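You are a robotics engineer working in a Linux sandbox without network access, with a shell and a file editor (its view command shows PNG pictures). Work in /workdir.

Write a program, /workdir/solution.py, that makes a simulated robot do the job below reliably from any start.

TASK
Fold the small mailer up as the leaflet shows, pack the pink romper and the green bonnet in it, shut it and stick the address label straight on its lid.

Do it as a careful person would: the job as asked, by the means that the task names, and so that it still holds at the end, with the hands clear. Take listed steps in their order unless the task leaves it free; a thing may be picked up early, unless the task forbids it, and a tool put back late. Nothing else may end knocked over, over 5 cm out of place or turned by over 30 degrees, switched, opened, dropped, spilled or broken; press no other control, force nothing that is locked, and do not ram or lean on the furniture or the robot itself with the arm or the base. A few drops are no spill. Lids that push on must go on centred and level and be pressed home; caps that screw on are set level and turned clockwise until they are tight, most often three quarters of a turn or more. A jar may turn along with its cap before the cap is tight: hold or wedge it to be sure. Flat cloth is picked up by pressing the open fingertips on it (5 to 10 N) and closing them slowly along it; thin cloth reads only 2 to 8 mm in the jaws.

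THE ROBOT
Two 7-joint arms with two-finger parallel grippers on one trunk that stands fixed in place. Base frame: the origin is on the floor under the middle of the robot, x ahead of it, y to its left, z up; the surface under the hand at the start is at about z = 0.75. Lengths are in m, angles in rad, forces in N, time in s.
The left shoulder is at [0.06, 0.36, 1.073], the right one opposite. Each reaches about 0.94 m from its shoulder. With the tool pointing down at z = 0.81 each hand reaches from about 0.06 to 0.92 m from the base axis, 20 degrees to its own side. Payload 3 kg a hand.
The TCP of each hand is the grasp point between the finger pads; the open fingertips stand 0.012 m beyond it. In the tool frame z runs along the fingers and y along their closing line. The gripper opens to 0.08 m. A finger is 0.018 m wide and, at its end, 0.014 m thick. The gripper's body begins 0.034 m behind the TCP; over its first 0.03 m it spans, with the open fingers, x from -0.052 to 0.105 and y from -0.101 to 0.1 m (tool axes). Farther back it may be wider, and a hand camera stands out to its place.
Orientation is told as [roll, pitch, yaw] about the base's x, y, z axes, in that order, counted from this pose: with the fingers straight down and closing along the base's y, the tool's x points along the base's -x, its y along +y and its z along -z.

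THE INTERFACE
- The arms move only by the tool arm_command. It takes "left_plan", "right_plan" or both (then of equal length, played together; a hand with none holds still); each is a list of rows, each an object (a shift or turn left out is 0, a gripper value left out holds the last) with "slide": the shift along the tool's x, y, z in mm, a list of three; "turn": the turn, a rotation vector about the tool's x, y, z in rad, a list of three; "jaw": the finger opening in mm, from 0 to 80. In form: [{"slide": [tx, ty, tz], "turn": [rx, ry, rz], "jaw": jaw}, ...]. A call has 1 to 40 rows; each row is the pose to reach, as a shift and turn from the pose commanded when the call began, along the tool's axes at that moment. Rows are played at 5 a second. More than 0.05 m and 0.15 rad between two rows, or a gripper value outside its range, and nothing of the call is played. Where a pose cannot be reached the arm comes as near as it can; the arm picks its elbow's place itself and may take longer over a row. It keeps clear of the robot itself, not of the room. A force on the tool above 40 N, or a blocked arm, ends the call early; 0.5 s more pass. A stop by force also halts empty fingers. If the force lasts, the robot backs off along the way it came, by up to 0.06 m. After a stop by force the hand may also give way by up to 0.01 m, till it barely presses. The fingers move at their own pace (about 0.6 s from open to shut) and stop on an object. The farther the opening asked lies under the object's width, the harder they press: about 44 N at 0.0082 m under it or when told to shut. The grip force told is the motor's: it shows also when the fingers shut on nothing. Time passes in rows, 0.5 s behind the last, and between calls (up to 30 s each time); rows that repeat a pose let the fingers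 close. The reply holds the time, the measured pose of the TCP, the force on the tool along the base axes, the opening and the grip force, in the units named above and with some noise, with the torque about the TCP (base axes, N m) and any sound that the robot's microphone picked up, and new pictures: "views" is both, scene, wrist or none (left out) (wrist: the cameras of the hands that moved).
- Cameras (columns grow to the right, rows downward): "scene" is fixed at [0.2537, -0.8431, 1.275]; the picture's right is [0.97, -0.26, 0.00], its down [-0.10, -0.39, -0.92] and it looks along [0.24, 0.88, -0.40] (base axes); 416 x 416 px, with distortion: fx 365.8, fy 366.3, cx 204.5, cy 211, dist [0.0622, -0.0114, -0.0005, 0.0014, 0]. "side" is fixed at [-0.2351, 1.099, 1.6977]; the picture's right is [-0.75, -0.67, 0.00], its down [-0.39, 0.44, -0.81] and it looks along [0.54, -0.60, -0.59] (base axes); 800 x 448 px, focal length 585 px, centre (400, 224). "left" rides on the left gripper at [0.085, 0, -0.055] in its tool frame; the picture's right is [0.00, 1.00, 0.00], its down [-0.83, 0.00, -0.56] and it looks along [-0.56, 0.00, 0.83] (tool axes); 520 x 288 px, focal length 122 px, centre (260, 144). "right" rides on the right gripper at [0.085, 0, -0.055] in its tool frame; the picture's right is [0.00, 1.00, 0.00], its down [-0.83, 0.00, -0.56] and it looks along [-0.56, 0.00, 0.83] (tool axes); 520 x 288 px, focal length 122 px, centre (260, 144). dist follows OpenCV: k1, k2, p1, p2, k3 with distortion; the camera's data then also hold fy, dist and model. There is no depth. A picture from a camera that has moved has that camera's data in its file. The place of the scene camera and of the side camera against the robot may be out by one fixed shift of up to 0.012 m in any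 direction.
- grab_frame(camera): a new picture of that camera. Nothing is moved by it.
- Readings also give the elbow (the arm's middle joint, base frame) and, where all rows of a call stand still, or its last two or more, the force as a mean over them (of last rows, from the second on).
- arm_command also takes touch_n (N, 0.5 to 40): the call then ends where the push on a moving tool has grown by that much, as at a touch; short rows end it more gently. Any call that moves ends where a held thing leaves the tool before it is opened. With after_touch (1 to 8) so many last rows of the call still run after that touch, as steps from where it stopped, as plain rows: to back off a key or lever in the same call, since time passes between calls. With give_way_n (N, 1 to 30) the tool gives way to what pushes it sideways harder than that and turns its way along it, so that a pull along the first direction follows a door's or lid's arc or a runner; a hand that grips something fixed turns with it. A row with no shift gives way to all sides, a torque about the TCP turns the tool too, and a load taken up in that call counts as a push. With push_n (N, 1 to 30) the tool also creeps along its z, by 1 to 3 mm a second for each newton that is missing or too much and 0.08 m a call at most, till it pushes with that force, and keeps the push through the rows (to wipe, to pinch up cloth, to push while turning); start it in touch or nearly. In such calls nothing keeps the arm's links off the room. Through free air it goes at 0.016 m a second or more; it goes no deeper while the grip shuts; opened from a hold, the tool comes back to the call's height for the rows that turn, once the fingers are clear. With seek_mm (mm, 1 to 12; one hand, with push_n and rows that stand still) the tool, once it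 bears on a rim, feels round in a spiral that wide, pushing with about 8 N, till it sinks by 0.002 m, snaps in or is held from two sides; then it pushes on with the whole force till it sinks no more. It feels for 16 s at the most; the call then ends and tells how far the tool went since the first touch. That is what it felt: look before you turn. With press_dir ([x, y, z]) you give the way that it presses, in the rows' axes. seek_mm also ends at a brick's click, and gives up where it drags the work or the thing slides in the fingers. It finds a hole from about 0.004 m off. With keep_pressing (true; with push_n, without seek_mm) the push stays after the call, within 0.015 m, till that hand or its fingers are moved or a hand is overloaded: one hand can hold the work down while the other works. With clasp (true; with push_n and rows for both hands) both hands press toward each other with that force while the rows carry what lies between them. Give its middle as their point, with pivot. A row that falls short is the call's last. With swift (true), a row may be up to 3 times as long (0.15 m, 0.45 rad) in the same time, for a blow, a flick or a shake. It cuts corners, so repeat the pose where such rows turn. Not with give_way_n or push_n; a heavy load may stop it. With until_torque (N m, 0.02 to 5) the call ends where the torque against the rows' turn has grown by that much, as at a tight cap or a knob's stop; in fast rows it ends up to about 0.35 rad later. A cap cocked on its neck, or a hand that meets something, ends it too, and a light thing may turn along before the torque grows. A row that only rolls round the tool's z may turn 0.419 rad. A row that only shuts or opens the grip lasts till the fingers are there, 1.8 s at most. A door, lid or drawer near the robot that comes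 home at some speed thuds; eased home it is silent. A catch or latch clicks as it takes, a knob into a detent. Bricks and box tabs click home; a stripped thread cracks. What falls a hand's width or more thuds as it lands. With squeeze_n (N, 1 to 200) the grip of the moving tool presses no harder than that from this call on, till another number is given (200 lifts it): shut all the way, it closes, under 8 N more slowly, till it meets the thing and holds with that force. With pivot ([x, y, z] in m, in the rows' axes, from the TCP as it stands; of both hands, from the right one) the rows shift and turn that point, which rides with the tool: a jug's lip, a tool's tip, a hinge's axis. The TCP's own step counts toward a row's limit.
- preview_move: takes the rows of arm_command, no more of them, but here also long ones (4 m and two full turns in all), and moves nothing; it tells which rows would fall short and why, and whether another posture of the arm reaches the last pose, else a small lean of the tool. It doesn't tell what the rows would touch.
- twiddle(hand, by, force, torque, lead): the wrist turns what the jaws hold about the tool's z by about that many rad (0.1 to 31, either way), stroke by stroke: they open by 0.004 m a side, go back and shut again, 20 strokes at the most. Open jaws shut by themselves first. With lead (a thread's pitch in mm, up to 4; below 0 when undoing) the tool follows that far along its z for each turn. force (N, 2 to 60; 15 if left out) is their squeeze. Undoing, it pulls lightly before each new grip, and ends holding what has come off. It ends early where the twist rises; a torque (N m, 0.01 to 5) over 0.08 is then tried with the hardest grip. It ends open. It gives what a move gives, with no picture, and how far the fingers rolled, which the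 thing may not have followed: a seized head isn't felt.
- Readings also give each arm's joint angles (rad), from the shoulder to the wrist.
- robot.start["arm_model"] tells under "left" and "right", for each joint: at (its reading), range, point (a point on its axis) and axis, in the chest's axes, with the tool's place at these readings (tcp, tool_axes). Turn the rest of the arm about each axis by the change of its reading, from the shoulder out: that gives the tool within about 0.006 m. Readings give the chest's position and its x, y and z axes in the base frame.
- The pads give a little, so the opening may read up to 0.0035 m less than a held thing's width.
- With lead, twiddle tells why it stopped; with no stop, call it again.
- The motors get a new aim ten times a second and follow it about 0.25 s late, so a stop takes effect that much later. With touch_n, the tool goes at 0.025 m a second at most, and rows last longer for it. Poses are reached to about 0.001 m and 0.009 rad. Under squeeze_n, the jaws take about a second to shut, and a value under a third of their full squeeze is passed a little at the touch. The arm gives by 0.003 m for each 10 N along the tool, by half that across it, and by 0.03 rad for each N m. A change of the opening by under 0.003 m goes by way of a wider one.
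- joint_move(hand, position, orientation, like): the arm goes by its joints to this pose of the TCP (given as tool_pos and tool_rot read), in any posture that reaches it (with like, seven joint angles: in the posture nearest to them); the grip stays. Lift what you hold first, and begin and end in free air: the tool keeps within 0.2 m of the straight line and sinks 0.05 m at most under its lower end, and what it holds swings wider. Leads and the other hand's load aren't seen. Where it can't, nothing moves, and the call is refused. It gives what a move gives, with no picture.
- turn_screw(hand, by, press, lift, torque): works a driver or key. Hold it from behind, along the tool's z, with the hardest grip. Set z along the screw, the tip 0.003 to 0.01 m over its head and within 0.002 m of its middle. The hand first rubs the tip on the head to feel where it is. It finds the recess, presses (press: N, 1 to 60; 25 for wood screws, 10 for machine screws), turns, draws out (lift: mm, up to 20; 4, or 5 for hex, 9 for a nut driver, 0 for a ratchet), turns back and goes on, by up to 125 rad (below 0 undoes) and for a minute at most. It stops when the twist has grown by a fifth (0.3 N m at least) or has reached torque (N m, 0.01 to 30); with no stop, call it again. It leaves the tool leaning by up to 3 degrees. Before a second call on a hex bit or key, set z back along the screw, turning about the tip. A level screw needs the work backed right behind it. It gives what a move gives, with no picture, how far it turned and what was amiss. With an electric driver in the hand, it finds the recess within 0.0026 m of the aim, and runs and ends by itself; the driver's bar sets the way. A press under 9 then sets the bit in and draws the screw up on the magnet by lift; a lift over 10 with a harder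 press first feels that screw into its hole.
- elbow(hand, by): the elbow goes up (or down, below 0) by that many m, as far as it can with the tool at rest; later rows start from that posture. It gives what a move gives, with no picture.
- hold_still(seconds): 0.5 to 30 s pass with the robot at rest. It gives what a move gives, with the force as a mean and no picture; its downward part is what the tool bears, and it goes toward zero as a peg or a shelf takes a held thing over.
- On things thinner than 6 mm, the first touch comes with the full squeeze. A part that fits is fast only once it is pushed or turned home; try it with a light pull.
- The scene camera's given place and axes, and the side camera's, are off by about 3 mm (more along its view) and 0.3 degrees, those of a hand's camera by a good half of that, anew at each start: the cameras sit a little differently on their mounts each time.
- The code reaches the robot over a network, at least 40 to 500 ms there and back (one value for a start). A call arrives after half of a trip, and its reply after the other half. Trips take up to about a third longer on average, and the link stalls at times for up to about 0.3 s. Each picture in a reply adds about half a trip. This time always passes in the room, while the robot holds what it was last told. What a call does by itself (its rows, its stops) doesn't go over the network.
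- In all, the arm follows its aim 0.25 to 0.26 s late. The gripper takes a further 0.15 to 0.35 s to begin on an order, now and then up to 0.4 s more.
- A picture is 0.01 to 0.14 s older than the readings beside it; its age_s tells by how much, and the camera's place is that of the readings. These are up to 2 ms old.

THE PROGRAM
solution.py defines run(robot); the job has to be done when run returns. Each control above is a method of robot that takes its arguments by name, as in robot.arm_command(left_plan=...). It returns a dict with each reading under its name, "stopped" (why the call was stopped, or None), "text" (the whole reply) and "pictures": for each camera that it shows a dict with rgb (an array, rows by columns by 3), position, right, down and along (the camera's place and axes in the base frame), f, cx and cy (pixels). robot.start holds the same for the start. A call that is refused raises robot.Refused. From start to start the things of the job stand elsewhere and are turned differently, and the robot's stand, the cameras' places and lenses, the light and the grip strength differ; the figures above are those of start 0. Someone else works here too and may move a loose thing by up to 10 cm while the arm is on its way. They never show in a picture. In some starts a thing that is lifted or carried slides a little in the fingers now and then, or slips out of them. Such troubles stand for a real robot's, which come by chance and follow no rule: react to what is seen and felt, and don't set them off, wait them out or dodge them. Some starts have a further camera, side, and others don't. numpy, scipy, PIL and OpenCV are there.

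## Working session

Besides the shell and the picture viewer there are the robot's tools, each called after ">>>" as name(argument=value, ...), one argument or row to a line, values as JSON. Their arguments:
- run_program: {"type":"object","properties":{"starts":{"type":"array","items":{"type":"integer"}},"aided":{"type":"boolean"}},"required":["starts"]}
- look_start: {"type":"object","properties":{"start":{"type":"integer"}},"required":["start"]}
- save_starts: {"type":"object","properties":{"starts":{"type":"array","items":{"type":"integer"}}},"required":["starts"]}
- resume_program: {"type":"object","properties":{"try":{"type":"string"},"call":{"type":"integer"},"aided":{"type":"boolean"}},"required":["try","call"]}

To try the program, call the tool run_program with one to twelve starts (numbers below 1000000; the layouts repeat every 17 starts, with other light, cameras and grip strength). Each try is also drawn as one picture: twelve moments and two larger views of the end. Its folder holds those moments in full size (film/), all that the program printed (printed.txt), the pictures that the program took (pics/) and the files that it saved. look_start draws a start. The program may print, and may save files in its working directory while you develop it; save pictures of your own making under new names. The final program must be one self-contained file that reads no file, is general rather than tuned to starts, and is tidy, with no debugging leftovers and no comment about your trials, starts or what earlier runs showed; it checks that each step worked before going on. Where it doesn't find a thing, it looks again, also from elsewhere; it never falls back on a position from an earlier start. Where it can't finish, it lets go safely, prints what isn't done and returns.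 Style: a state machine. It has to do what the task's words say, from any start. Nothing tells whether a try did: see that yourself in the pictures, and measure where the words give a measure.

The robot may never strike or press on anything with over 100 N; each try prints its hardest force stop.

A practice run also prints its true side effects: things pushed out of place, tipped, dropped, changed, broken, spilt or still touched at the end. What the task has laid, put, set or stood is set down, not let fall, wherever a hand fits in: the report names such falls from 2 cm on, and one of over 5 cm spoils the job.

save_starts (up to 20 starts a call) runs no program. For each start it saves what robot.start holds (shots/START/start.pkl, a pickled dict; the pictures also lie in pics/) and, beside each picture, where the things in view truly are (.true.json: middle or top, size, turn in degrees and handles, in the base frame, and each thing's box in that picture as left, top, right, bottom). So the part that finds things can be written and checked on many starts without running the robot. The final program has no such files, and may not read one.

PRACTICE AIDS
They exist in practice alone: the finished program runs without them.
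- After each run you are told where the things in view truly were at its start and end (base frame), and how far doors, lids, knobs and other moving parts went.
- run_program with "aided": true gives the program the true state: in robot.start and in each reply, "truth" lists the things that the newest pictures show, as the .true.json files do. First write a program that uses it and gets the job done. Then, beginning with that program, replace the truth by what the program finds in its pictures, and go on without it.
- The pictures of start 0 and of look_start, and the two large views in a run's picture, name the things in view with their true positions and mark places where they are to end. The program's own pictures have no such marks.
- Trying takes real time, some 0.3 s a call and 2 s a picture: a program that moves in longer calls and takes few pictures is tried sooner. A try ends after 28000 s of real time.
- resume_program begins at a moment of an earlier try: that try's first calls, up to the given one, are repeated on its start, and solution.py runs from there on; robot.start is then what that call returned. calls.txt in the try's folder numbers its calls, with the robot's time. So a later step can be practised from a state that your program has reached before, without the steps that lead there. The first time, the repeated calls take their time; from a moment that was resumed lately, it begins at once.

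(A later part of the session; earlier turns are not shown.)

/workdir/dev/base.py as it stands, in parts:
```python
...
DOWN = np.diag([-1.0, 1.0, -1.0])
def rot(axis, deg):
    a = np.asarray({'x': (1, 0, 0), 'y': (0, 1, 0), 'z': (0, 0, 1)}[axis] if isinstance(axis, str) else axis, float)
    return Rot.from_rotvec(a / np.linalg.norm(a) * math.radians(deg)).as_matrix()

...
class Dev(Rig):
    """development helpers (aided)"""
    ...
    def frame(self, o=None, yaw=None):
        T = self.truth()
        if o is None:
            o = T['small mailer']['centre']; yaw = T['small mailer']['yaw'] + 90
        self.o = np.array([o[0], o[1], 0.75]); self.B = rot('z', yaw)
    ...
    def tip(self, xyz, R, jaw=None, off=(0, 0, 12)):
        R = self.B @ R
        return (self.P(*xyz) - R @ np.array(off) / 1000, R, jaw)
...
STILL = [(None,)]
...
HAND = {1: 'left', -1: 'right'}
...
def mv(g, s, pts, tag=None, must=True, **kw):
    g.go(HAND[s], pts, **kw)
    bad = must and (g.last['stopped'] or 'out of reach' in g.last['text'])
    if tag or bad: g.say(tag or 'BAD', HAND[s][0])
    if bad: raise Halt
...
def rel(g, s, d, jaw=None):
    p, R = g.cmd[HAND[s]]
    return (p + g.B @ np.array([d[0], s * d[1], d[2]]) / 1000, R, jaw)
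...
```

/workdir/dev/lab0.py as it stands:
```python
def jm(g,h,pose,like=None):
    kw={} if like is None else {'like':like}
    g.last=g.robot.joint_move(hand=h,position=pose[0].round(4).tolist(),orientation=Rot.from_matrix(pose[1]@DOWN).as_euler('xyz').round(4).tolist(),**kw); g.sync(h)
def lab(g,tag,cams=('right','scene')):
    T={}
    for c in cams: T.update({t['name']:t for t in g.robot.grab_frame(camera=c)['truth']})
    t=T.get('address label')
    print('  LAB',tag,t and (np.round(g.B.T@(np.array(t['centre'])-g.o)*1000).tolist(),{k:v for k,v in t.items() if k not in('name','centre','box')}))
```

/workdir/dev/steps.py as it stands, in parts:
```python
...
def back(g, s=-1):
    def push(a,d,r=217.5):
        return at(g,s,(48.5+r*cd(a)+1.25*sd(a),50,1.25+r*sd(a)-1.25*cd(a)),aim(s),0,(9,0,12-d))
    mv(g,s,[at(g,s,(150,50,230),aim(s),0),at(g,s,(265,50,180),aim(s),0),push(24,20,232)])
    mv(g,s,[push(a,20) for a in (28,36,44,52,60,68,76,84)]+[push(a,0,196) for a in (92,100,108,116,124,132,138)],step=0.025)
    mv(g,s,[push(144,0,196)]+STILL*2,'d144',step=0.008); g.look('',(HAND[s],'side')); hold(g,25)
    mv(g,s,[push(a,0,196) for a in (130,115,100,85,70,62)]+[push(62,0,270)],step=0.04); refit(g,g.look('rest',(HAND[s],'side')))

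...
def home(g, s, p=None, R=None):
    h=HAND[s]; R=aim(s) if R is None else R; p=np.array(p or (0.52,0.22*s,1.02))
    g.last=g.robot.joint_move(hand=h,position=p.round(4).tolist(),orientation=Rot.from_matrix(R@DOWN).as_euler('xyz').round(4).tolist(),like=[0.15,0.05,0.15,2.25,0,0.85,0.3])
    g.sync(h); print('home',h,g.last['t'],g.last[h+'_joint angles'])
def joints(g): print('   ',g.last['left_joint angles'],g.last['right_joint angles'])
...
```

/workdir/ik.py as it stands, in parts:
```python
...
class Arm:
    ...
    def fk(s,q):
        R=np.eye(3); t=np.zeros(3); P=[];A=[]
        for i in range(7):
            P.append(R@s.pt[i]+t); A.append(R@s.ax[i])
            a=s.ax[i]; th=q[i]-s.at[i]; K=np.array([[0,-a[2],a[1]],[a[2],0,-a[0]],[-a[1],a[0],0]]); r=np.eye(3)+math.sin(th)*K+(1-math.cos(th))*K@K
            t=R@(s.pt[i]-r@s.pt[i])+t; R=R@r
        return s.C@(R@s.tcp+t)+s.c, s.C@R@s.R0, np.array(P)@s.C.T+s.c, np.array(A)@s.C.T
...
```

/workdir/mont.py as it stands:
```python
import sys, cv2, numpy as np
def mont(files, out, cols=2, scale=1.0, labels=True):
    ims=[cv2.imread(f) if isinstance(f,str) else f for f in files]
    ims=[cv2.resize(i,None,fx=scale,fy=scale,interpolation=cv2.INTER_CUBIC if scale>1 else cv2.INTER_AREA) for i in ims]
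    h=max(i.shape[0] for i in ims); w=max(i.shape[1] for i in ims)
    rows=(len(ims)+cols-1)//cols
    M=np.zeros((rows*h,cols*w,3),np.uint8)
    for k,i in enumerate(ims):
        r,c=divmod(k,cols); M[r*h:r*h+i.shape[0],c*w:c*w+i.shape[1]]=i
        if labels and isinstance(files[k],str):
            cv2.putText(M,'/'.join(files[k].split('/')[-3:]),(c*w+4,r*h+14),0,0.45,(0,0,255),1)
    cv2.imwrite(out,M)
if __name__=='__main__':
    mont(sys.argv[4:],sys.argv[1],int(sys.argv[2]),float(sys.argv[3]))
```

View /workdir/v/a.png

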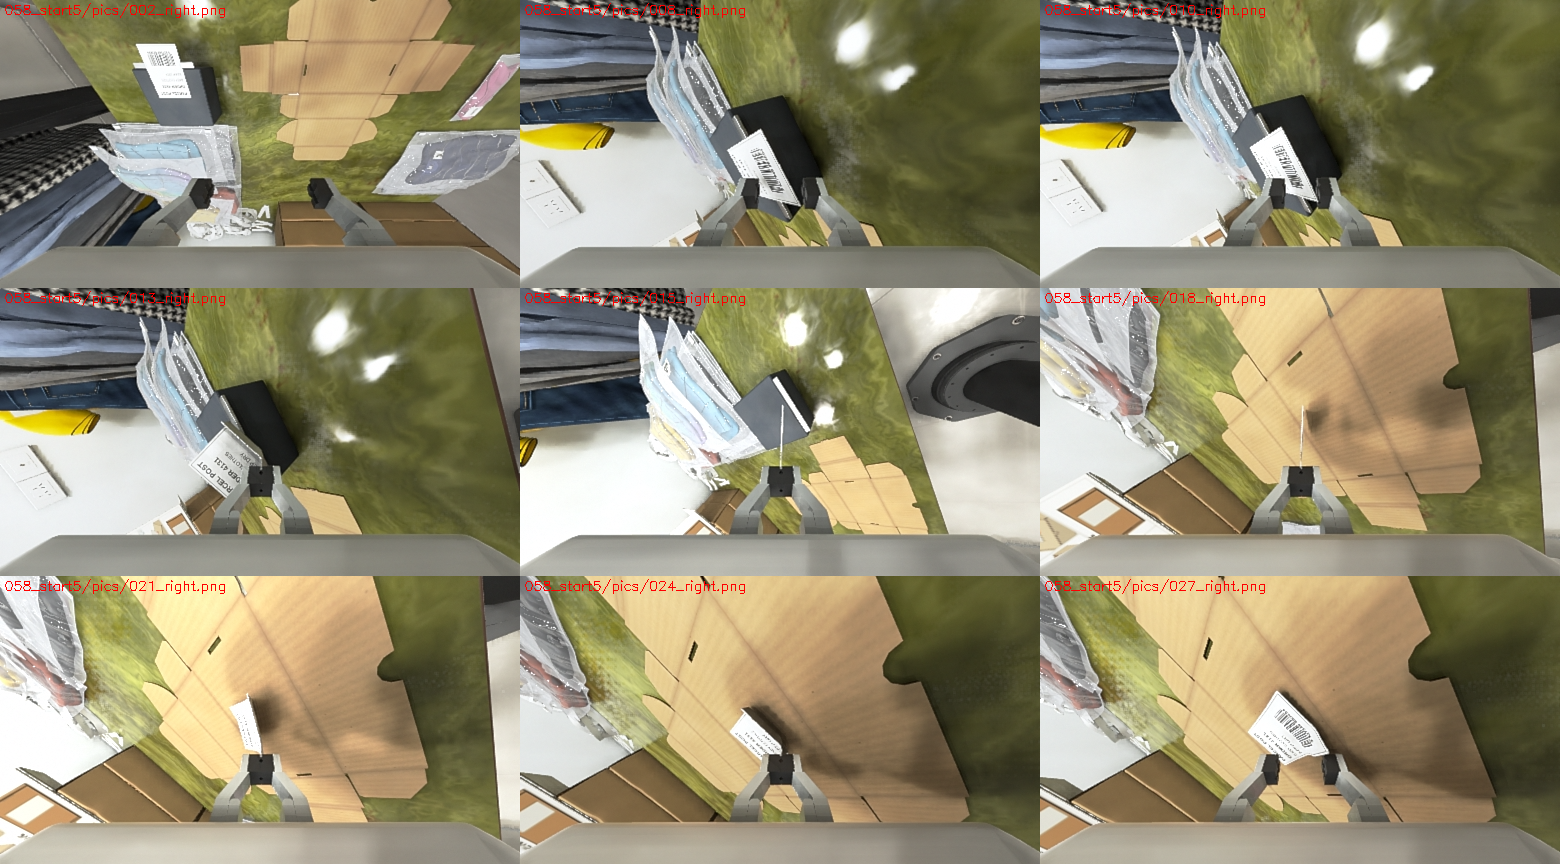

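View /workdir/runs/058_start0/film.png

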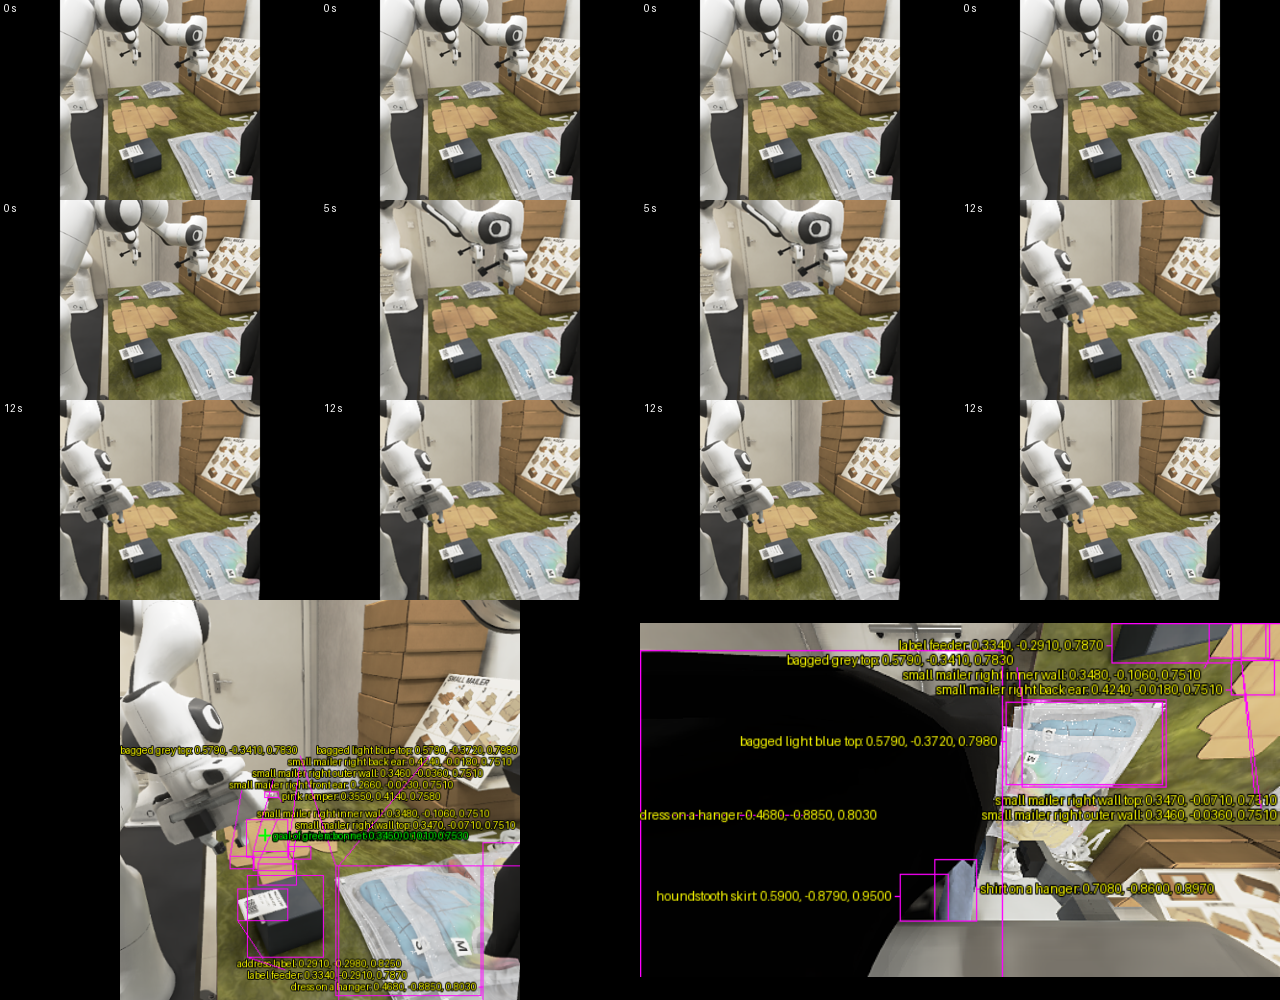

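```bash
cd /workdir
cat > dev/lab1.py <<'E'
def labR(s,az,p): return rot('y',p)@rot('z',az)@rot('y',-90)@rot('z',-90*s)@DOWN
def rear(g,s,az,x,z,p,J): return g.tip((x,0,z),labR(s,az,p),J,(0,-s*J/2,12))
def take(g,s,az):
    P=lambda x,z,J,p=48: rear(g,s,az,x,z,p,J); cams=(HAND[s],'scene')
    mv(g,s,[P(-75,150,40),P(-66,104,40)]+STILL); joints(g)
    mv(g,s,[P(-31,58,40)]+STILL*2,'at',step=0.012)
    mv(g,s,[P(-31,63,30),P(-31,67,30)]+STILL*3,'touch',must=False); lab(g,'touch',cams[:1])
    mv(g,s,[P(-31,74,20),P(-31,82,10),P(-31,90,0)]+STILL*4,'closed',must=False); lab(g,'closed',cams[:1])
    mv(g,s,[P(-28,110,0),P(-20,170,0)]+STILL*3,'up',step=0.015,must=False); lab(g,'up',cams[:1])
def lay(g,s,az,top,depth=13,p=50):
    L=80-depth; cams=(HAND[s],'scene')
    P=lambda x,h,J=0,p=p: rear(g,s,az,40-x,top+h,p,J)
    mv(g,s,[P(42,130),P(42,L*0.77+6)]+STILL*2,'over'); joints(g); lab(g,'over',cams)
    path=[(0.643,0.766),(0.73,0.68),(0.81,0.58),(0.87,0.47),(0.927,0.32),(0.945,0.24)]
    mv(g,s,[P(x*L,h*L) for x,h in path[:4]]+STILL*2,'mid',step=0.008); lab(g,'mid',cams[:1])
    mv(g,s,[P(x*L,h*L) for x,h in path[4:]]+STILL*2,'down',step=0.008); lab(g,'down',cams[:1])
    x=path[-1][0]*L
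    mv(g,s,[P(x,20,10),P(x,20,20),P(x,19,30)]+STILL*2,'open',must=False); lab(g,'open',cams[:1])
    mv(g,s,[P(x-1,18,30,65),P(x-2,18,30,80),P(x-3,19,30,98)]+STILL*2,'turned',must=False); lab(g,'turned',cams[:1]); joints(g)
    mv(g,s,[P(x-3,0,30,98)],'touch',must=False,touch_n=3,step=0.003)
    R=g.cmd[HAND[s]][1]; down=(R.T@[0,0,-1]).round(4).tolist()
    mv(g,s,STILL*4,'pressed',push_n=10,press_dir=down,must=False); lab(g,'pressed',cams[:1])
    p0,R=g.cmd[HAND[s]]; back=lambda J: (p0-R@[0,s*(J-30)/2000,0]-[0,0,0.002],R,J)
    for J in (42,54,70): mv(g,s,[back(J)]+STILL*3,'J%d'%J,must=False)
    lab(g,'peeled',cams[:1])
    mv(g,s,[rel(g,s,(0,0,30)),rel(g,s,(0,0,100))]+STILL,'off',step=0.015,must=False); lab(g,'off',cams)
E
cat > dev/e23.py <<'E'
def run(robot):
    g=Dev(robot); T={}
    for c in ('scene','right'): T.update({t['name']:t for t in robot.grab_frame(camera=c)['truth']})
    t=T['address label']; s=1 if t['centre'][0]<0.5 else -1
    az=-35 if s==1 else (-25 if t['centre'][0]<0.56 else 0)
    try:
        home(g,1,(0.52,0.22 if s==1 else 0.4,1.05)); home(g,-1,(0.52,-0.25,1.05) if s==-1 else (0.42,-0.5,1.35))
        g.frame(t['centre'],t['yaw']+90); take(g,s,az)
        m=T['small mailer']; g.frame(m['centre'],m['yaw']+90); g.frame(g.P(160 if s==1 else 0,0,0),m['yaw']+90); lay(g,s,az,2.5)
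    except Halt: print('halted')
E
sed -i "s/{k:v for k,v in t.items() if k not in('name','centre','box')})/t['yaw']+90,t['tilt'],t['foot_top_z'])/; s/(np.round(g.B.T@(np.array(t\['centre'\])-g.o)\*1000).tolist(),t\['yaw'\]+90/(np.round(g.B.T@(np.array(t['centre'])-g.o)*1000).tolist(),t['yaw']+90/" dev/lab0.py; tail -1 dev/lab0.py
cat dev/base.py dev/steps.py dev/steps2.py dev/lab0.py dev/lab1.py dev/e23.py > solution.py; python3 -c "import ast;ast.parse(open('solution.py').read())"
```

```text
    print('  LAB',tag,t and (np.round(g.B.T@(np.array(t['centre'])-g.o)*1000).tolist(),t['yaw']+90,t['tilt'],t['foot_top_z']))
```

>>> run_program(
  starts=[10,5,16],
  aided=true,
)

```text
start 10: the program ran to its end; ended at 8 s after 5 calls; force stops 0; side effects: none; picture: runs/059_start10/film.png
truly, at the start (base frame, m): small mailer middle [0.347, 0.1, 0.751], turned -90.0 degrees; pink romper middle [0.339, 0.425, 0.758], turned -15.0 degrees; small mailer inside top [0.351, 0.1, 0.753], turned -90.0 degrees; green bonnet middle [0.352, 0.58, 0.759], turned -179.0 degrees; address label middle [0.293, -0.284, 0.825], turned -71.0 degrees; front flap middle [0.879, 0.165, 0.877], turned to 0.0 degrees (shut 0.0, open 90.0); small mailer tuck flap middle [0.583, 0.1, 0.751], turned to -0.0 degrees (shut 90.0, open 0.0); small mailer right lid wing middle [0.507, -0.016, 0.751], turned to 0.0 degrees (shut 90.0, open 0.0); mailer leaflet middle [0.99, 0.108, 1.05], turned -90.0 degrees; small mailer left inner wall middle [0.347, 0.307, 0.751], turned to -0.0 degrees (shut 90.0, open 0.0); small mailer lid middle [0.507, 0.1, 0.751], turned to -0.0 degrees (shut 90.0, open 0.0); small mailer left wall top middle [0.347, 0.272, 0.751], turned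 to -0.0 degrees (shut 90.0, open 0.0); front flap middle [0.873, 0.166, 0.793], turned to 0.0 degrees (shut 0.0, open 90.0); small mailer left outer wall middle [0.347, 0.236, 0.751], turned to -0.0 degrees (shut 90.0, open 0.0); small mailer right back ear middle [0.426, -0.021, 0.751], turned to 0.0 degrees (shut 90.0, open 0.0); bagged navy top middle [0.617, 0.527, 0.782], turned -88.0 degrees
truly, at the end (base frame, m): small mailer middle [0.347, 0.1, 0.751], turned -90.0 degrees; pink romper middle [0.339, 0.425, 0.758], turned -15.0 degrees; small mailer inside top [0.351, 0.1, 0.753], turned -90.0 degrees; green bonnet middle [0.352, 0.58, 0.759], turned -179.0 degrees; address label middle [0.293, -0.284, 0.825], turned -71.0 degrees; label feeder middle [0.334, -0.27, 0.787], turned -71.0 degrees; small mailer right inner wall middle [0.347, -0.107, 0.751], turned to -0.0 degrees (shut 90.0, open 0.0); small mailer right wall top middle [0.347, -0.072, 0.751], turned to -0.0 degrees (shut 90.0, open 0.0); small mailer right front ear middle [0.268, -0.021, 0.751], turned to -0.0 degrees (shut 90.0, open 0.0); small mailer right outer wall middle [0.347, -0.036, 0.751], turned to -0.0 degrees (shut 90.0, open 0.0); small mailer right back ear middle [0.426, -0.021, 0.751], turned to 0.0 degrees (shut 90.0, open 0.0); bagged grey top middle [0.579, -0.341, 0.783], turned -91.0 degrees; bagged light blue top middle [0.579, -0.372, 0.798], turned -88.0 degrees; small mailer right lid wing middle [0.507, -0.016, 0.751], turned to 0.0 degrees (shut 90.0, open 0.0); small mailer front wall middle [0.266, 0.1, 0.751], turned to 0.0 degrees (shut 90.0, open 0.0); bagged black top middle [0.607, -0.334, 0.764], turned -92.0 degrees
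truly, parts that move: front flap turns from 0 (shut) to 90 (open) degrees: 0 at the start, 0 to 0 on the way, 0 at the end; small mailer tuck flap turns from 90 (shut) to 0 (open) degrees: -0 at the start, -0 to -0 on the way, -0 at the end; small mailer right lid wing turns from 90 (shut) to 0 (open) degrees: 0 at the start, 0 to 0 on the way, 0 at the end; small mailer left inner wall turns from 90 (shut) to 0 (open) degrees: -0 at the start, -0 to -0 on the way, -0 at the end; small mailer lid turns from 90 (shut) to 0 (open) degrees: -0 at the start, -0 to -0 on the way, -0 at the end; small mailer left wall top turns from 90 (shut) to 0 (open) degrees: -0 at the start, -0 to -0 on the way, -0 at the end; front flap turns from 0 (shut) to 90 (open) degrees: 0 at the start, 0 to 0 on the way, 0 at the end; small mailer left outer wall turns from 90 (shut) to 0 (open) degrees: -0 at the start, -0 to -0 on the way, -0 at the end
home left 2.6 [0.328, -0.175, -0.031, 2.327, -0.009, 0.99, 0.304]
home right 5.2 [-0.377, -0.438, 0.003, 1.792, 0.005, 1.787, -0.379]
SHORT ['left hand out of reach, approached as far as the arm can: row 13 (row 13: the arm would meet the other arm; short by 0.041 m and 0.105 rad)']
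BAD t=8 l(-0.4 56.0 184.2) F(-0.7 0.0 -0.7) w40.2 g0
halted

start 5: the program ran to its end; ended at 38 s after 33 calls; force stops 1, the hardest at 40 N; side effects: none; picture: runs/059_start5/film.png
truly, at the start (base frame, m): small mailer middle [0.547, -0.1, 0.751], turned -90.0 degrees; pink romper middle [0.591, 0.241, 0.758], turned 6.0 degrees; small mailer inside top [0.551, -0.1, 0.753], turned -90.0 degrees; green bonnet middle [0.513, 0.367, 0.759], turned -85.0 degrees; address label middle [0.547, -0.46, 0.825], turned -90.0 degrees; small mailer right inner wall middle [0.547, -0.307, 0.751], turned to -0.0 degrees (shut 90.0, open 0.0); small mailer right wall top middle [0.547, -0.272, 0.751], turned to -0.0 degrees (shut 90.0, open 0.0); small mailer right back ear middle [0.626, -0.221, 0.751], turned to 0.0 degrees (shut 90.0, open 0.0); small mailer right outer wall middle [0.547, -0.236, 0.751], turned to -0.0 degrees (shut 90.0, open 0.0); label feeder middle [0.59, -0.46, 0.787], turned -90.0 degrees; small mailer right lid wing middle [0.707, -0.216, 0.751], turned to 0.0 degrees (shut 90.0, open 0.0); small mailer right front ear middle [0.467, -0.221, 0.751], turned to -0.0 degrees (shut 90.0, open 0.0); small mailer left inner wall middle [0.547, 0.107, 0.751], turned to -0.0 degrees (shut 90.0, open 0.0); bagged navy top middle [0.817, 0.327, 0.782], turned -88.0 degrees; small mailer left wall top middle [0.547, 0.072, 0.751], turned to -0.0 degrees (shut 90.0, open 0.0); small mailer left back ear middle [0.626, 0.021, 0.751], turned to 0.0 degrees (shut 90.0, open 0.0)
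truly, at the end (base frame, m): small mailer middle [0.558, -0.102, 0.752], turned -90.0 degrees; pink romper middle [0.591, 0.241, 0.758], turned 6.0 degrees; small mailer inside top [0.562, -0.102, 0.753], turned -90.0 degrees; green bonnet middle [0.513, 0.367, 0.759], turned -85.0 degrees; address label middle [0.564, -0.101, 0.753], turned -90.0 degrees; small mailer front wall middle [0.477, -0.102, 0.752], turned to 0.1 degrees (shut 90.0, open 0.0); small mailer back wall middle [0.639, -0.102, 0.751], turned to 0.0 degrees (shut 90.0, open 0.0); small mailer left front ear middle [0.479, 0.019, 0.752], turned to 0.1 degrees (shut 90.0, open 0.0); small mailer left outer wall middle [0.558, 0.034, 0.752], turned to 0.0 degrees (shut 90.0, open 0.0); small mailer right front ear middle [0.478, -0.223, 0.752], turned to 0.1 degrees (shut 90.0, open 0.0); small mailer right outer wall middle [0.558, -0.238, 0.752], turned to 0.1 degrees (shut 90.0, open 0.0); small mailer left back ear middle [0.638, 0.019, 0.752], turned to 0.0 degrees (shut 90.0, open 0.0); small mailer left wall top middle [0.558, 0.069, 0.752], turned to 0.0 degrees (shut 90.0, open 0.0); small mailer right back ear middle [0.637, -0.224, 0.752], turned to 0.1 degrees (shut 90.0, open 0.0); small mailer right wall top middle [0.558, -0.274, 0.752], turned to 0.0 degrees (shut 90.0, open 0.0); small mailer lid middle [0.718, -0.103, 0.752], turned to 0.1 degrees (shut 90.0, open 0.0)
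truly, parts that move: small mailer right inner wall turns from 90 (shut) to 0 (open) degrees: -0 at the start, -0 to -0 on the way, -0 at the end; small mailer right wall top turns from 90 (shut) to 0 (open) degrees: -0 at the start, -0 to -0 on the way, 0 at the end; small mailer right back ear turns from 90 (shut) to 0 (open) degrees: 0 at the start, 0 to 0.1 on the way, 0.1 at the end; small mailer right outer wall turns from 90 (shut) to 0 (open) degrees: -0 at the start, -0.1 to 0.1 on the way, 0.1 at the end; small mailer right lid wing turns from 90 (shut) to 0 (open) degrees: 0 at the start, 0 to 0 on the way, 0 at the end; small mailer right front ear turns from 90 (shut) to 0 (open) degrees: -0 at the start, -0 to 0.1 on the way, 0.1 at the end; small mailer left inner wall turns from 90 (shut) to 0 (open) degrees: -0 at the start, -0 to -0 on the way, -0 at the end; small mailer left wall top turns from 90 (shut) to 0 (open) degrees: -0 at the start, -0 to -0 on the way, 0 at the end
home left 2.8 [0.005, -0.232, -0.087, 2.386, -0.026, 0.986, -0.063]
home right 4.1 [0.152, -0.201, 0.082, 2.353, 0.019, 0.988, 0.222]
    [0.005, -0.232, -0.087, 2.386, -0.026, 0.986, -0.063] [-0.216, 0.038, 0.014, 2.655, -2.4, 0.45, 0.724]
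at t=10 r(-17.1 -0.5 70.4) F(-0.3 0.5 0.2) w39.9 g0
touch t=11 r(-20.5 -1.3 76.9) F(0.6 0.4 -0.1) w30.1 g0
  LAB touch ([0.0, 0.0, 76.0], 0.0, 0, [0.825, 0.827])
closed t=13 r(-30.3 0.1 90.8) F(0.3 -0.1 0.6) w0.4 g39
  LAB closed ([-1.0, 1.0, 87.0], 0.0, 5, [0.825, 0.848])
up t=16 r(-19.9 0.4 170.7) F(0.0 0.7 0.2) w0.4 g39
  LAB up ([-1.0, 1.0, 147.0], 0.0, 52, [0.865, 0.928])
over t=19 r(-3.5 -1.0 59.6) F(-0.6 -0.3 -0.2) w0.4 g39
    [0.005, -0.232, -0.086, 2.386, -0.026, 0.986, -0.063] [0.3, 0.492, 0.372, 2.217, -1.503, 0.92, 0.469]
  LAB over ([15.0, 0.0, 35.0], 1.0, 53, [0.753, 0.817])
mid t=22 r(-19.3 0.1 33.4) F(-0.3 -0.1 -0.4) w0.4 g39
  LAB mid ([9.0, 1.0, 22.0], 1.0, 26, [0.753, 0.791])
down t=24 r(-21.5 1.4 26.1) F(3.4 -3.5 23.8) w0.4 g39
  LAB down ([7.0, 2.0, 19.0], 1.0, 19, [0.753, 0.785])
open t=25 r(-12.1 -0.1 32.0) F(-0.8 -1.0 3.6) w30.3 g0
  LAB open ([8.0, 1.0, 17.0], 1.0, 19, [0.753, 0.78])
turned t=28 r(-6.2 0.4 19.4) F(0.3 0.0 -0.2) w30.3 g0
  LAB turned ([17.0, 0.0, 17.0], 0.0, 19, [0.753, 0.781])
    [0.005, -0.232, -0.087, 2.386, -0.026, 0.986, -0.063] [0.059, 0.761, 0.571, 1.861, -0.752, 1.147, -0.529]
touch t=30 r(-5.7 0.2 11.6) F(-0.5 0.3 -0.6) w30.3 g0 STOP row 5 (right hand): the force on the tool changed by as much as was asked; the commanded pose now lies on the row's lin
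pressed t=31 r(-5.4 -0.3 10.3) F(-3.3 -1.7 9.1) w30.7 g1
  LAB pressed ([18.0, 0.0, 11.0], 0.0, 0, [0.753, 0.768])
J42 t=32 r(-7.7 1.0 11.4) F(-0.6 0.9 2.0) w41.7 g0 STOP row 2 (right hand): the force on the tool passed its limit at 40 N (the readings are from after the stop); the commande
J54 t=34 r(-15.5 -0.1 11.8) F(2.7 1.0 5.8) w53.6 g0
J70 t=35 r(-24.1 -0.4 12.8) F(0.1 0.4 6.7) w69.5 g0
  LAB peeled ([18.0, -1.0, 3.0], 0.0, 0, [0.753, 0.754])
off t=37 r(-25.7 -0.5 110.7) F(-0.1 -0.1 0.5) w70.0 g0
  LAB off ([17.0, -1.0, 3.0], 0.0, 0, [0.753, 0.754])

start 16: the program ran to its end; ended at 38 s after 33 calls; force stops 0; side effects: none; picture: runs/059_start16/film.png
truly, at the start (base frame, m): small mailer middle [0.588, -0.05, 0.751], turned -88.0 degrees; pink romper middle [0.581, 0.285, 0.758], turned -17.0 degrees; small mailer inside top [0.592, -0.05, 0.753], turned -88.0 degrees; green bonnet middle [0.622, 0.39, 0.759], turned 175.0 degrees; address label middle [0.568, -0.405, 0.825], turned -98.0 degrees; small mailer right outer wall middle [0.592, -0.186, 0.751], turned to -0.0 degrees (shut 90.0, open 0.0); small mailer right wall top middle [0.593, -0.221, 0.751], turned to -0.0 degrees (shut 90.0, open 0.0); small mailer right back ear middle [0.671, -0.169, 0.751], turned to 0.0 degrees (shut 90.0, open 0.0); small mailer right inner wall middle [0.594, -0.256, 0.751], turned to -0.0 degrees (shut 90.0, open 0.0); small mailer right front ear middle [0.512, -0.173, 0.751], turned to -0.0 degrees (shut 90.0, open 0.0); small mailer right lid wing middle [0.751, -0.161, 0.751], turned to 0.0 degrees (shut 90.0, open 0.0); small mailer back wall middle [0.669, -0.047, 0.751], turned to -0.0 degrees (shut 90.0, open 0.0); small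 mailer front wall middle [0.508, -0.052, 0.751], turned to 0.0 degrees (shut 90.0, open 0.0); label feeder middle [0.611, -0.41, 0.787], turned -98.0 degrees; small mailer left inner wall middle [0.582, 0.157, 0.751], turned to -0.0 degrees (shut 90.0, open 0.0); small mailer lid middle [0.749, -0.045, 0.751], turned to 0.0 degrees (shut 90.0, open 0.0)
truly, at the end (base frame, m): small mailer middle [0.599, -0.049, 0.752], turned -88.0 degrees; pink romper middle [0.581, 0.285, 0.758], turned -17.0 degrees; small mailer inside top [0.603, -0.049, 0.753], turned -88.0 degrees; green bonnet middle [0.622, 0.39, 0.759], turned 175.0 degrees; address label middle [0.604, -0.048, 0.753], turned -88.0 degrees; small mailer front wall middle [0.518, -0.051, 0.752], turned to 0.1 degrees (shut 90.0, open 0.0); small mailer back wall middle [0.68, -0.047, 0.752], turned to 0.0 degrees (shut 90.0, open 0.0); small mailer right front ear middle [0.523, -0.172, 0.752], turned to 0.1 degrees (shut 90.0, open 0.0); small mailer left front ear middle [0.516, 0.07, 0.752], turned to 0.0 degrees (shut 90.0, open 0.0); small mailer right outer wall middle [0.603, -0.185, 0.752], turned to 0.0 degrees (shut 90.0, open 0.0); small mailer left outer wall middle [0.595, 0.087, 0.752], turned to 0.1 degrees (shut 90.0, open 0.0); small mailer right back ear middle [0.682, -0.168, 0.752], turned to 0.1 degrees (shut 90.0, open 0.0); small mailer left back ear middle [0.675, 0.074, 0.752], turned to 0.0 degrees (shut 90.0, open 0.0); small mailer right wall top middle [0.604, -0.221, 0.752], turned to -0.0 degrees (shut 90.0, open 0.0); small mailer left wall top middle [0.594, 0.123, 0.752], turned to -0.0 degrees (shut 90.0, open 0.0); small mailer lid middle [0.759, -0.044, 0.752], turned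 to -0.0 degrees (shut 90.0, open 0.0)
truly, parts that move: small mailer right outer wall turns from 90 (shut) to 0 (open) degrees: -0 at the start, -0 to 0.1 on the way, 0 at the end; small mailer right wall top turns from 90 (shut) to 0 (open) degrees: -0 at the start, -0 to -0 on the way, -0 at the end; small mailer right back ear turns from 90 (shut) to 0 (open) degrees: 0 at the start, 0 to 0.1 on the way, 0.1 at the end; small mailer right inner wall turns from 90 (shut) to 0 (open) degrees: -0 at the start, -0 to -0 on the way, -0 at the end; small mailer right front ear turns from 90 (shut) to 0 (open) degrees: -0 at the start, -0 to 0.1 on the way, 0.1 at the end; small mailer right lid wing turns from 90 (shut) to 0 (open) degrees: 0 at the start, 0 to 0 on the way, 0 at the end; small mailer back wall turns from 90 (shut) to 0 (open) degrees: -0 at the start, -0 to -0 on the way, 0 at the end; small mailer front wall turns from 90 (shut) to 0 (open) degrees: 0 at the start, 0 to 0.1 on the way, 0.1 at the end
home left 1.6 [-0.016, -0.232, -0.07, 2.386, -0.012, 0.99, -0.08]
home right 3.1 [0.185, -0.199, 0.047, 2.351, 0.012, 0.988, 0.225]
    [-0.017, -0.232, -0.07, 2.386, -0.014, 0.988, -0.08] [1.44, -0.672, -1.758, 2.646, -2.417, 0.529, 0.307]
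at t=10 r(-16.6 0.8 71.8) F(-0.2 1.3 0.0) w40.0 g0
touch t=12 r(-20.2 0.4 76.9) F(0.3 -0.2 0.3) w29.8 g0
  LAB touch ([0.0, 0.0, 76.0], -8.0, 0, [0.825, 0.827])
closed t=14 r(-30.9 0.5 90.1) F(-0.5 -0.5 -0.6) w0.4 g24
  LAB closed ([0.0, 0.0, 85.0], -8.0, 0, [0.825, 0.845])
up t=17 r(-20.5 0.4 170.2) F(0.7 -0.4 -0.2) w0.4 g25
  LAB up ([-0.0, 1.0, 144.0], -8.0, 52, [0.863, 0.925])
over t=20 r(-5.0 0.6 59.9) F(-0.8 0.9 -1.0) w0.4 g25
    [-0.016, -0.232, -0.07, 2.386, -0.014, 0.988, -0.079] [2.653, -0.941, -2.065, 2.182, -2.126, 0.93, 0.386]
  LAB over ([16.0, 0.0, 34.0], 2.0, 51, [0.753, 0.815])
mid t=22 r(-18.5 0.6 34.1) F(-0.6 0.1 1.1) w0.4 g25
  LAB mid ([11.0, 1.0, 21.0], 2.0, 25, [0.753, 0.789])
down t=24 r(-21.2 1.2 22.0) F(5.1 -1.6 11.0) w0.4 g25
  LAB down ([9.0, 2.0, 15.0], 2.0, 2, [0.753, 0.777])
open t=26 r(-11.2 0.9 31.0) F(-0.9 0.3 0.6) w30.5 g0
  LAB open ([7.0, 1.0, 15.0], 2.0, 0, [0.753, 0.777])
turned t=28 r(-6.1 1.4 18.8) F(0.4 0.2 0.2) w30.7 g0
  LAB turned ([12.0, 2.0, 15.0], 2.0, 0, [0.753, 0.778])
    [-0.016, -0.232, -0.07, 2.386, -0.014, 0.988, -0.079] [2.674, -1.281, -1.96, 1.778, -1.206, 1.199, -0.454]
touch t=30 r(-5.4 1.3 19.0) F(-1.0 -1.2 -0.5) w30.5 g0 STOP row 2 (right hand): the force on the tool changed by as much as was asked; the commanded pose now lies on the row's lin
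pressed t=31 r(-5.0 0.6 6.8) F(-1.4 -1.7 8.4) w30.4 g0
  LAB pressed ([18.0, 0.0, 12.0], 2.0, 0, [0.753, 0.771])
J42 t=32 r(-9.2 0.7 7.2) F(3.3 -0.8 9.7) w41.7 g1
J54 t=34 r(-15.1 1.2 8.0) F(0.7 0.1 9.9) w53.7 g0
J70 t=35 r(-23.7 1.6 8.9) F(0.2 -0.3 9.6) w70.0 g0
  LAB peeled ([16.0, 1.0, 3.0], 2.0, 0, [0.753, 0.754])
off t=38 r(-24.9 0.9 103.2) F(0.3 -0.9 0.4) w70.0 g0
  LAB off ([16.0, 1.0, 3.0], 2.0, 0, [0.753, 0.754])
```

```bash
cd /workdir && python3 - <<'E'
import glob,cv2
from mont import mont
f=sorted(glob.glob('/workdir/runs/059_start16/pics/*right.png'))
print([x[-13:] for x in f])
ims=[cv2.imread(x)[80:250,160:360] for x in f[2:]]
mont(ims,'/workdir/v/a.png',4,2.0)
E
```

```text
['000_right.png', '002_right.png', '009_right.png', '012_right.png', '014_right.png', '017_right.png', '020_right.png', '022_right.png', '025_right.png', '027_right.png', '030_right.png', '035_right.png', '038_right.png']
```

View /workdir/v/a.png

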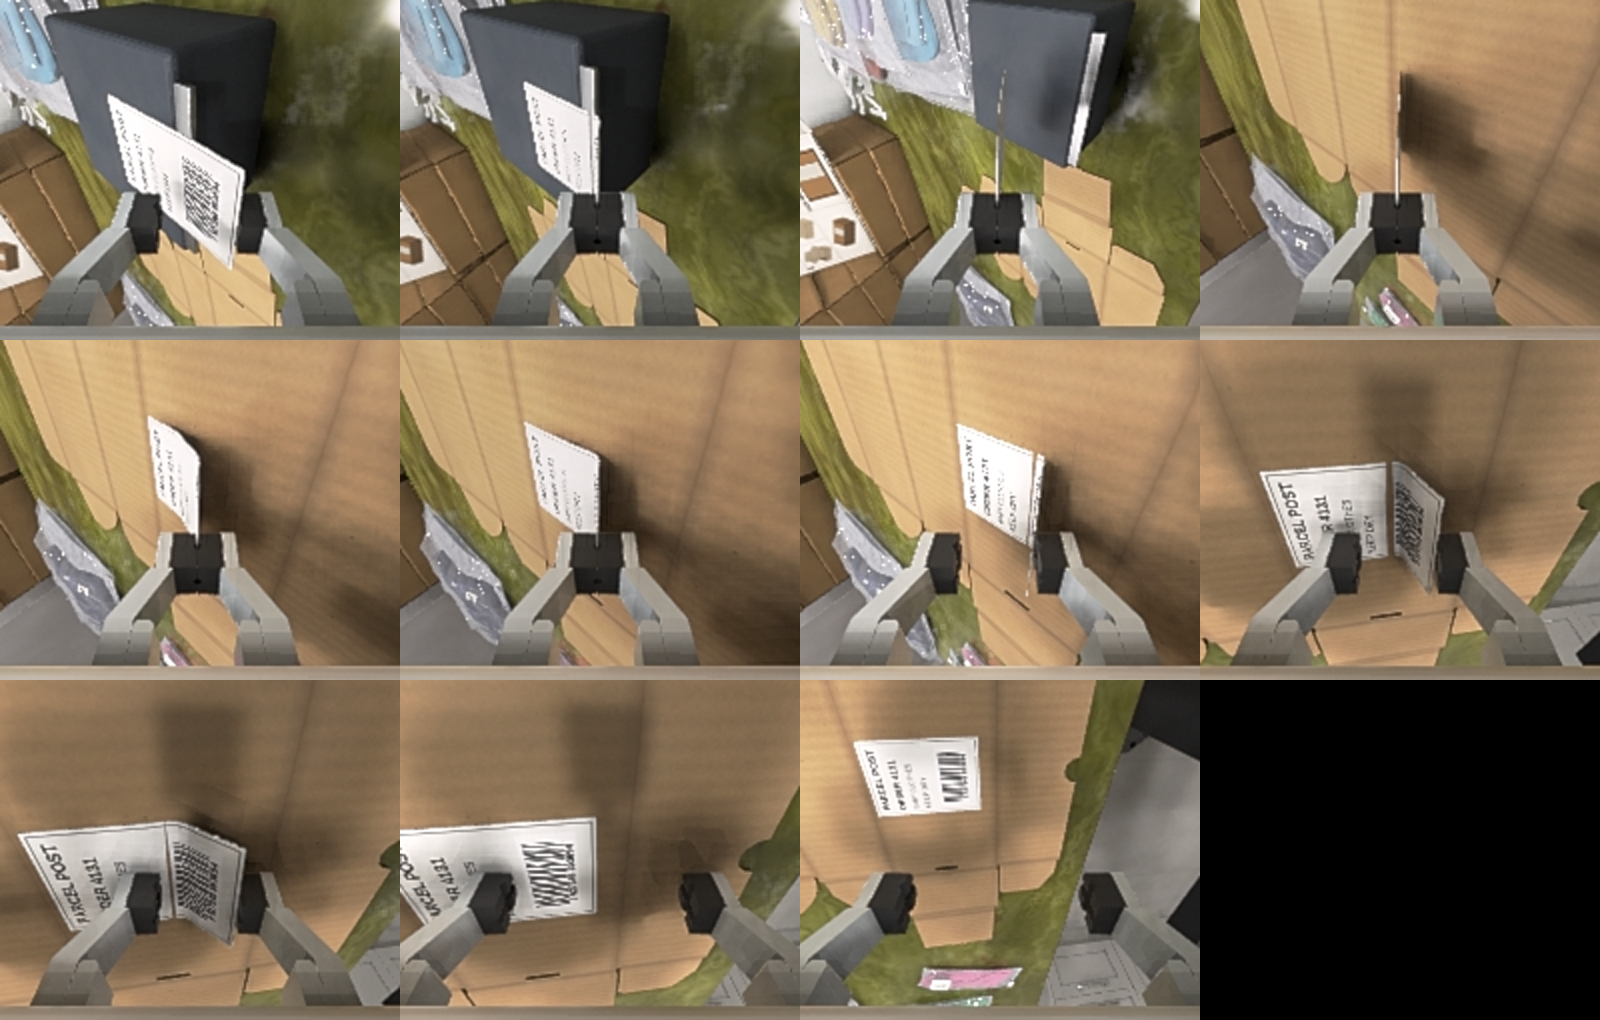

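```bash
cd /workdir
grep -A40 'Traceback' runs/059_start10/printed.txt | head -5; tail -25 runs/059_start10/log.txt | cut -c1-200; cat > t18.py <<'E'
exec(open('/workdir/ik.py').read())
import re,ast
def chain(a,q):
    x,R,P,A=a.fk(np.array(q)); return np.array([P[0]-[0,0,.3],P[1],P[3],P[4],P[6],x]),P
def seg(a,b,c,d):
    u=np.linspace(0,1,40)[:,None]; return np.linalg.norm((a+(b-a)*u)[:,None]-(c+(d-c)*u)[None],axis=-1).min()
for r in ('058_start0','058_start3','059_start10'):
    t=open('/workdir/runs/%s/log.txt'%r).read()
    q={h:ast.literal_eval(re.findall(h+r'_joint angles: (\[.*?\])',t)[-1]) for h in('left','right')}
    (A,PA),(B,PB)=chain(ARM[1],q['left']),chain(ARM[-1],q['right']); print(r,q); print(PA.round(3).tolist()); print(PB.round(3).tolist())
    print(np.array([[seg(A[i],A[i+1],B[j],B[j+1]) for j in range(5)] for i in range(5)]).round(3))
E
python3 t18.py
```

```text
## BAD
t: 8.4
left_tool_pos: [0.2663, -0.2281, 0.9425]
left_tool_rot: [0.684, -0.475, -1.424]
left_wrist_force: [-0.7, -0.2, -0.7]
left_wrist_torque: [0.03, -0.01, -0.01]
left_width: 0.0402
left_finger_force: 0.2
left_joint angles: [0.777, 0.358, 0.592, 2.115, -1.48, 0.81, 1.199]
left_elbow: [0.1532, 0.2058, 1.3429]
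left hand out of reach, approached as far as the arm can: row 13 (row 13: the arm would meet the other arm; short by 0.041 m and 0.105 rad)
right_tool_pos: [0.4199, -0.4999, 1.3501]
right_tool_rot: [0.002, 0.0, 0.004]
right_wrist_force: [0.5, 0.1, 0.7]
right_wrist_torque: [0.0, 0.03, 0.04]
right_width: 0.0798
right_finger_force: 0.1
right_joint angles: [-0.377, -0.438, 0.003, 1.792, 0.003, 1.787, -0.377]
right_elbow: [0.0051, -0.3399, 1.3938]
left joints allow a turn about the tool's z of: [4.712, -0.873]
chest position: [-0.0002, 0.0, 1.0727]
chest axes: [[1.0, -0.0001, 0.0], [0.0001, 1.0, 0.0], [0.0, 0.0, 1.0]]
058_start0 {'left': [0.965, 0.405, 0.391, 1.943, -0.787, 0.675, -0.147], 'right': [-0.086, 0.054, -0.473, 1.874, 0.03, 1.22, -0.572]}
[[0.06, 0.36, 1.073], [0.06, 0.36, 1.073], [0.131, 0.258, 1.364], [0.145, 0.182, 1.333], [0.197, -0.152, 1.134], [0.197, -0.152, 1.134], [0.207, -0.255, 1.042]]
[[0.06, -0.36, 1.073], [0.06, -0.36, 1.073], [0.077, -0.361, 1.389], [0.147, -0.405, 1.385], [0.476, -0.612, 1.33], [0.476, -0.612, 1.33], [0.55, -0.659, 1.223]]
[[0.72  0.72  0.831 1.088 1.132]
 [0.607 0.575 0.59  0.861 0.941]
 [0.256 0.247 0.359 0.572 0.618]
 [0.18  0.183 0.359 0.532 0.536]
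 [0.18  0.183 0.378 0.532 0.521]]
058_start3 {'left': [0.991, 0.88, 0.456, 1.11, -0.672, 1.082, -0.326], 'right': [-0.218, 0.052, -0.34, 1.88, 0.017, 1.211, -0.562]}
[[0.06, 0.36, 1.073], [0.06, 0.36, 1.073], [0.193, 0.156, 1.274], [0.189, 0.097, 1.217], [0.275, -0.282, 1.161], [0.275, -0.282, 1.161], [0.306, -0.382, 1.07]]
[[0.06, -0.36, 1.073], [0.06, -0.36, 1.073], [0.076, -0.363, 1.389], [0.146, -0.407, 1.385], [0.475, -0.614, 1.327], [0.475, -0.614, 1.327], [0.549, -0.661, 1.22]]
[[0.72  0.72  0.832 1.089 1.133]
 [0.496 0.485 0.533 0.774 0.839]
 [0.245 0.209 0.277 0.421 0.468]
 [0.236 0.208 0.277 0.384 0.374]
 [0.247 0.239 0.312 0.384 0.37 ]]
059_start10 {'left': [0.777, 0.358, 0.592, 2.115, -1.48, 0.81, 1.199], 'right': [-0.377, -0.438, 0.003, 1.792, 0.003, 1.787, -0.377]}
[[0.06, 0.36, 1.073], [0.06, 0.36, 1.073], [0.139, 0.282, 1.369], [0.152, 0.205, 1.345], [0.181, -0.114, 1.117], [0.181, -0.114, 1.117], [0.198, -0.202, 1.012]]
[[0.06, -0.36, 1.073], [0.06, -0.36, 1.073], [-0.065, -0.311, 1.359], [0.005, -0.338, 1.394], [0.337, -0.468, 1.557], [0.337, -0.468, 1.557], [0.419, -0.5, 1.45]]
[[0.72  0.718 0.77  0.999 0.973]
 [0.633 0.563 0.564 0.729 0.754]
 [0.278 0.275 0.397 0.563 0.511]
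 [0.209 0.218 0.397 0.563 0.501]
 [0.209 0.218 0.449 0.575 0.502]]
```

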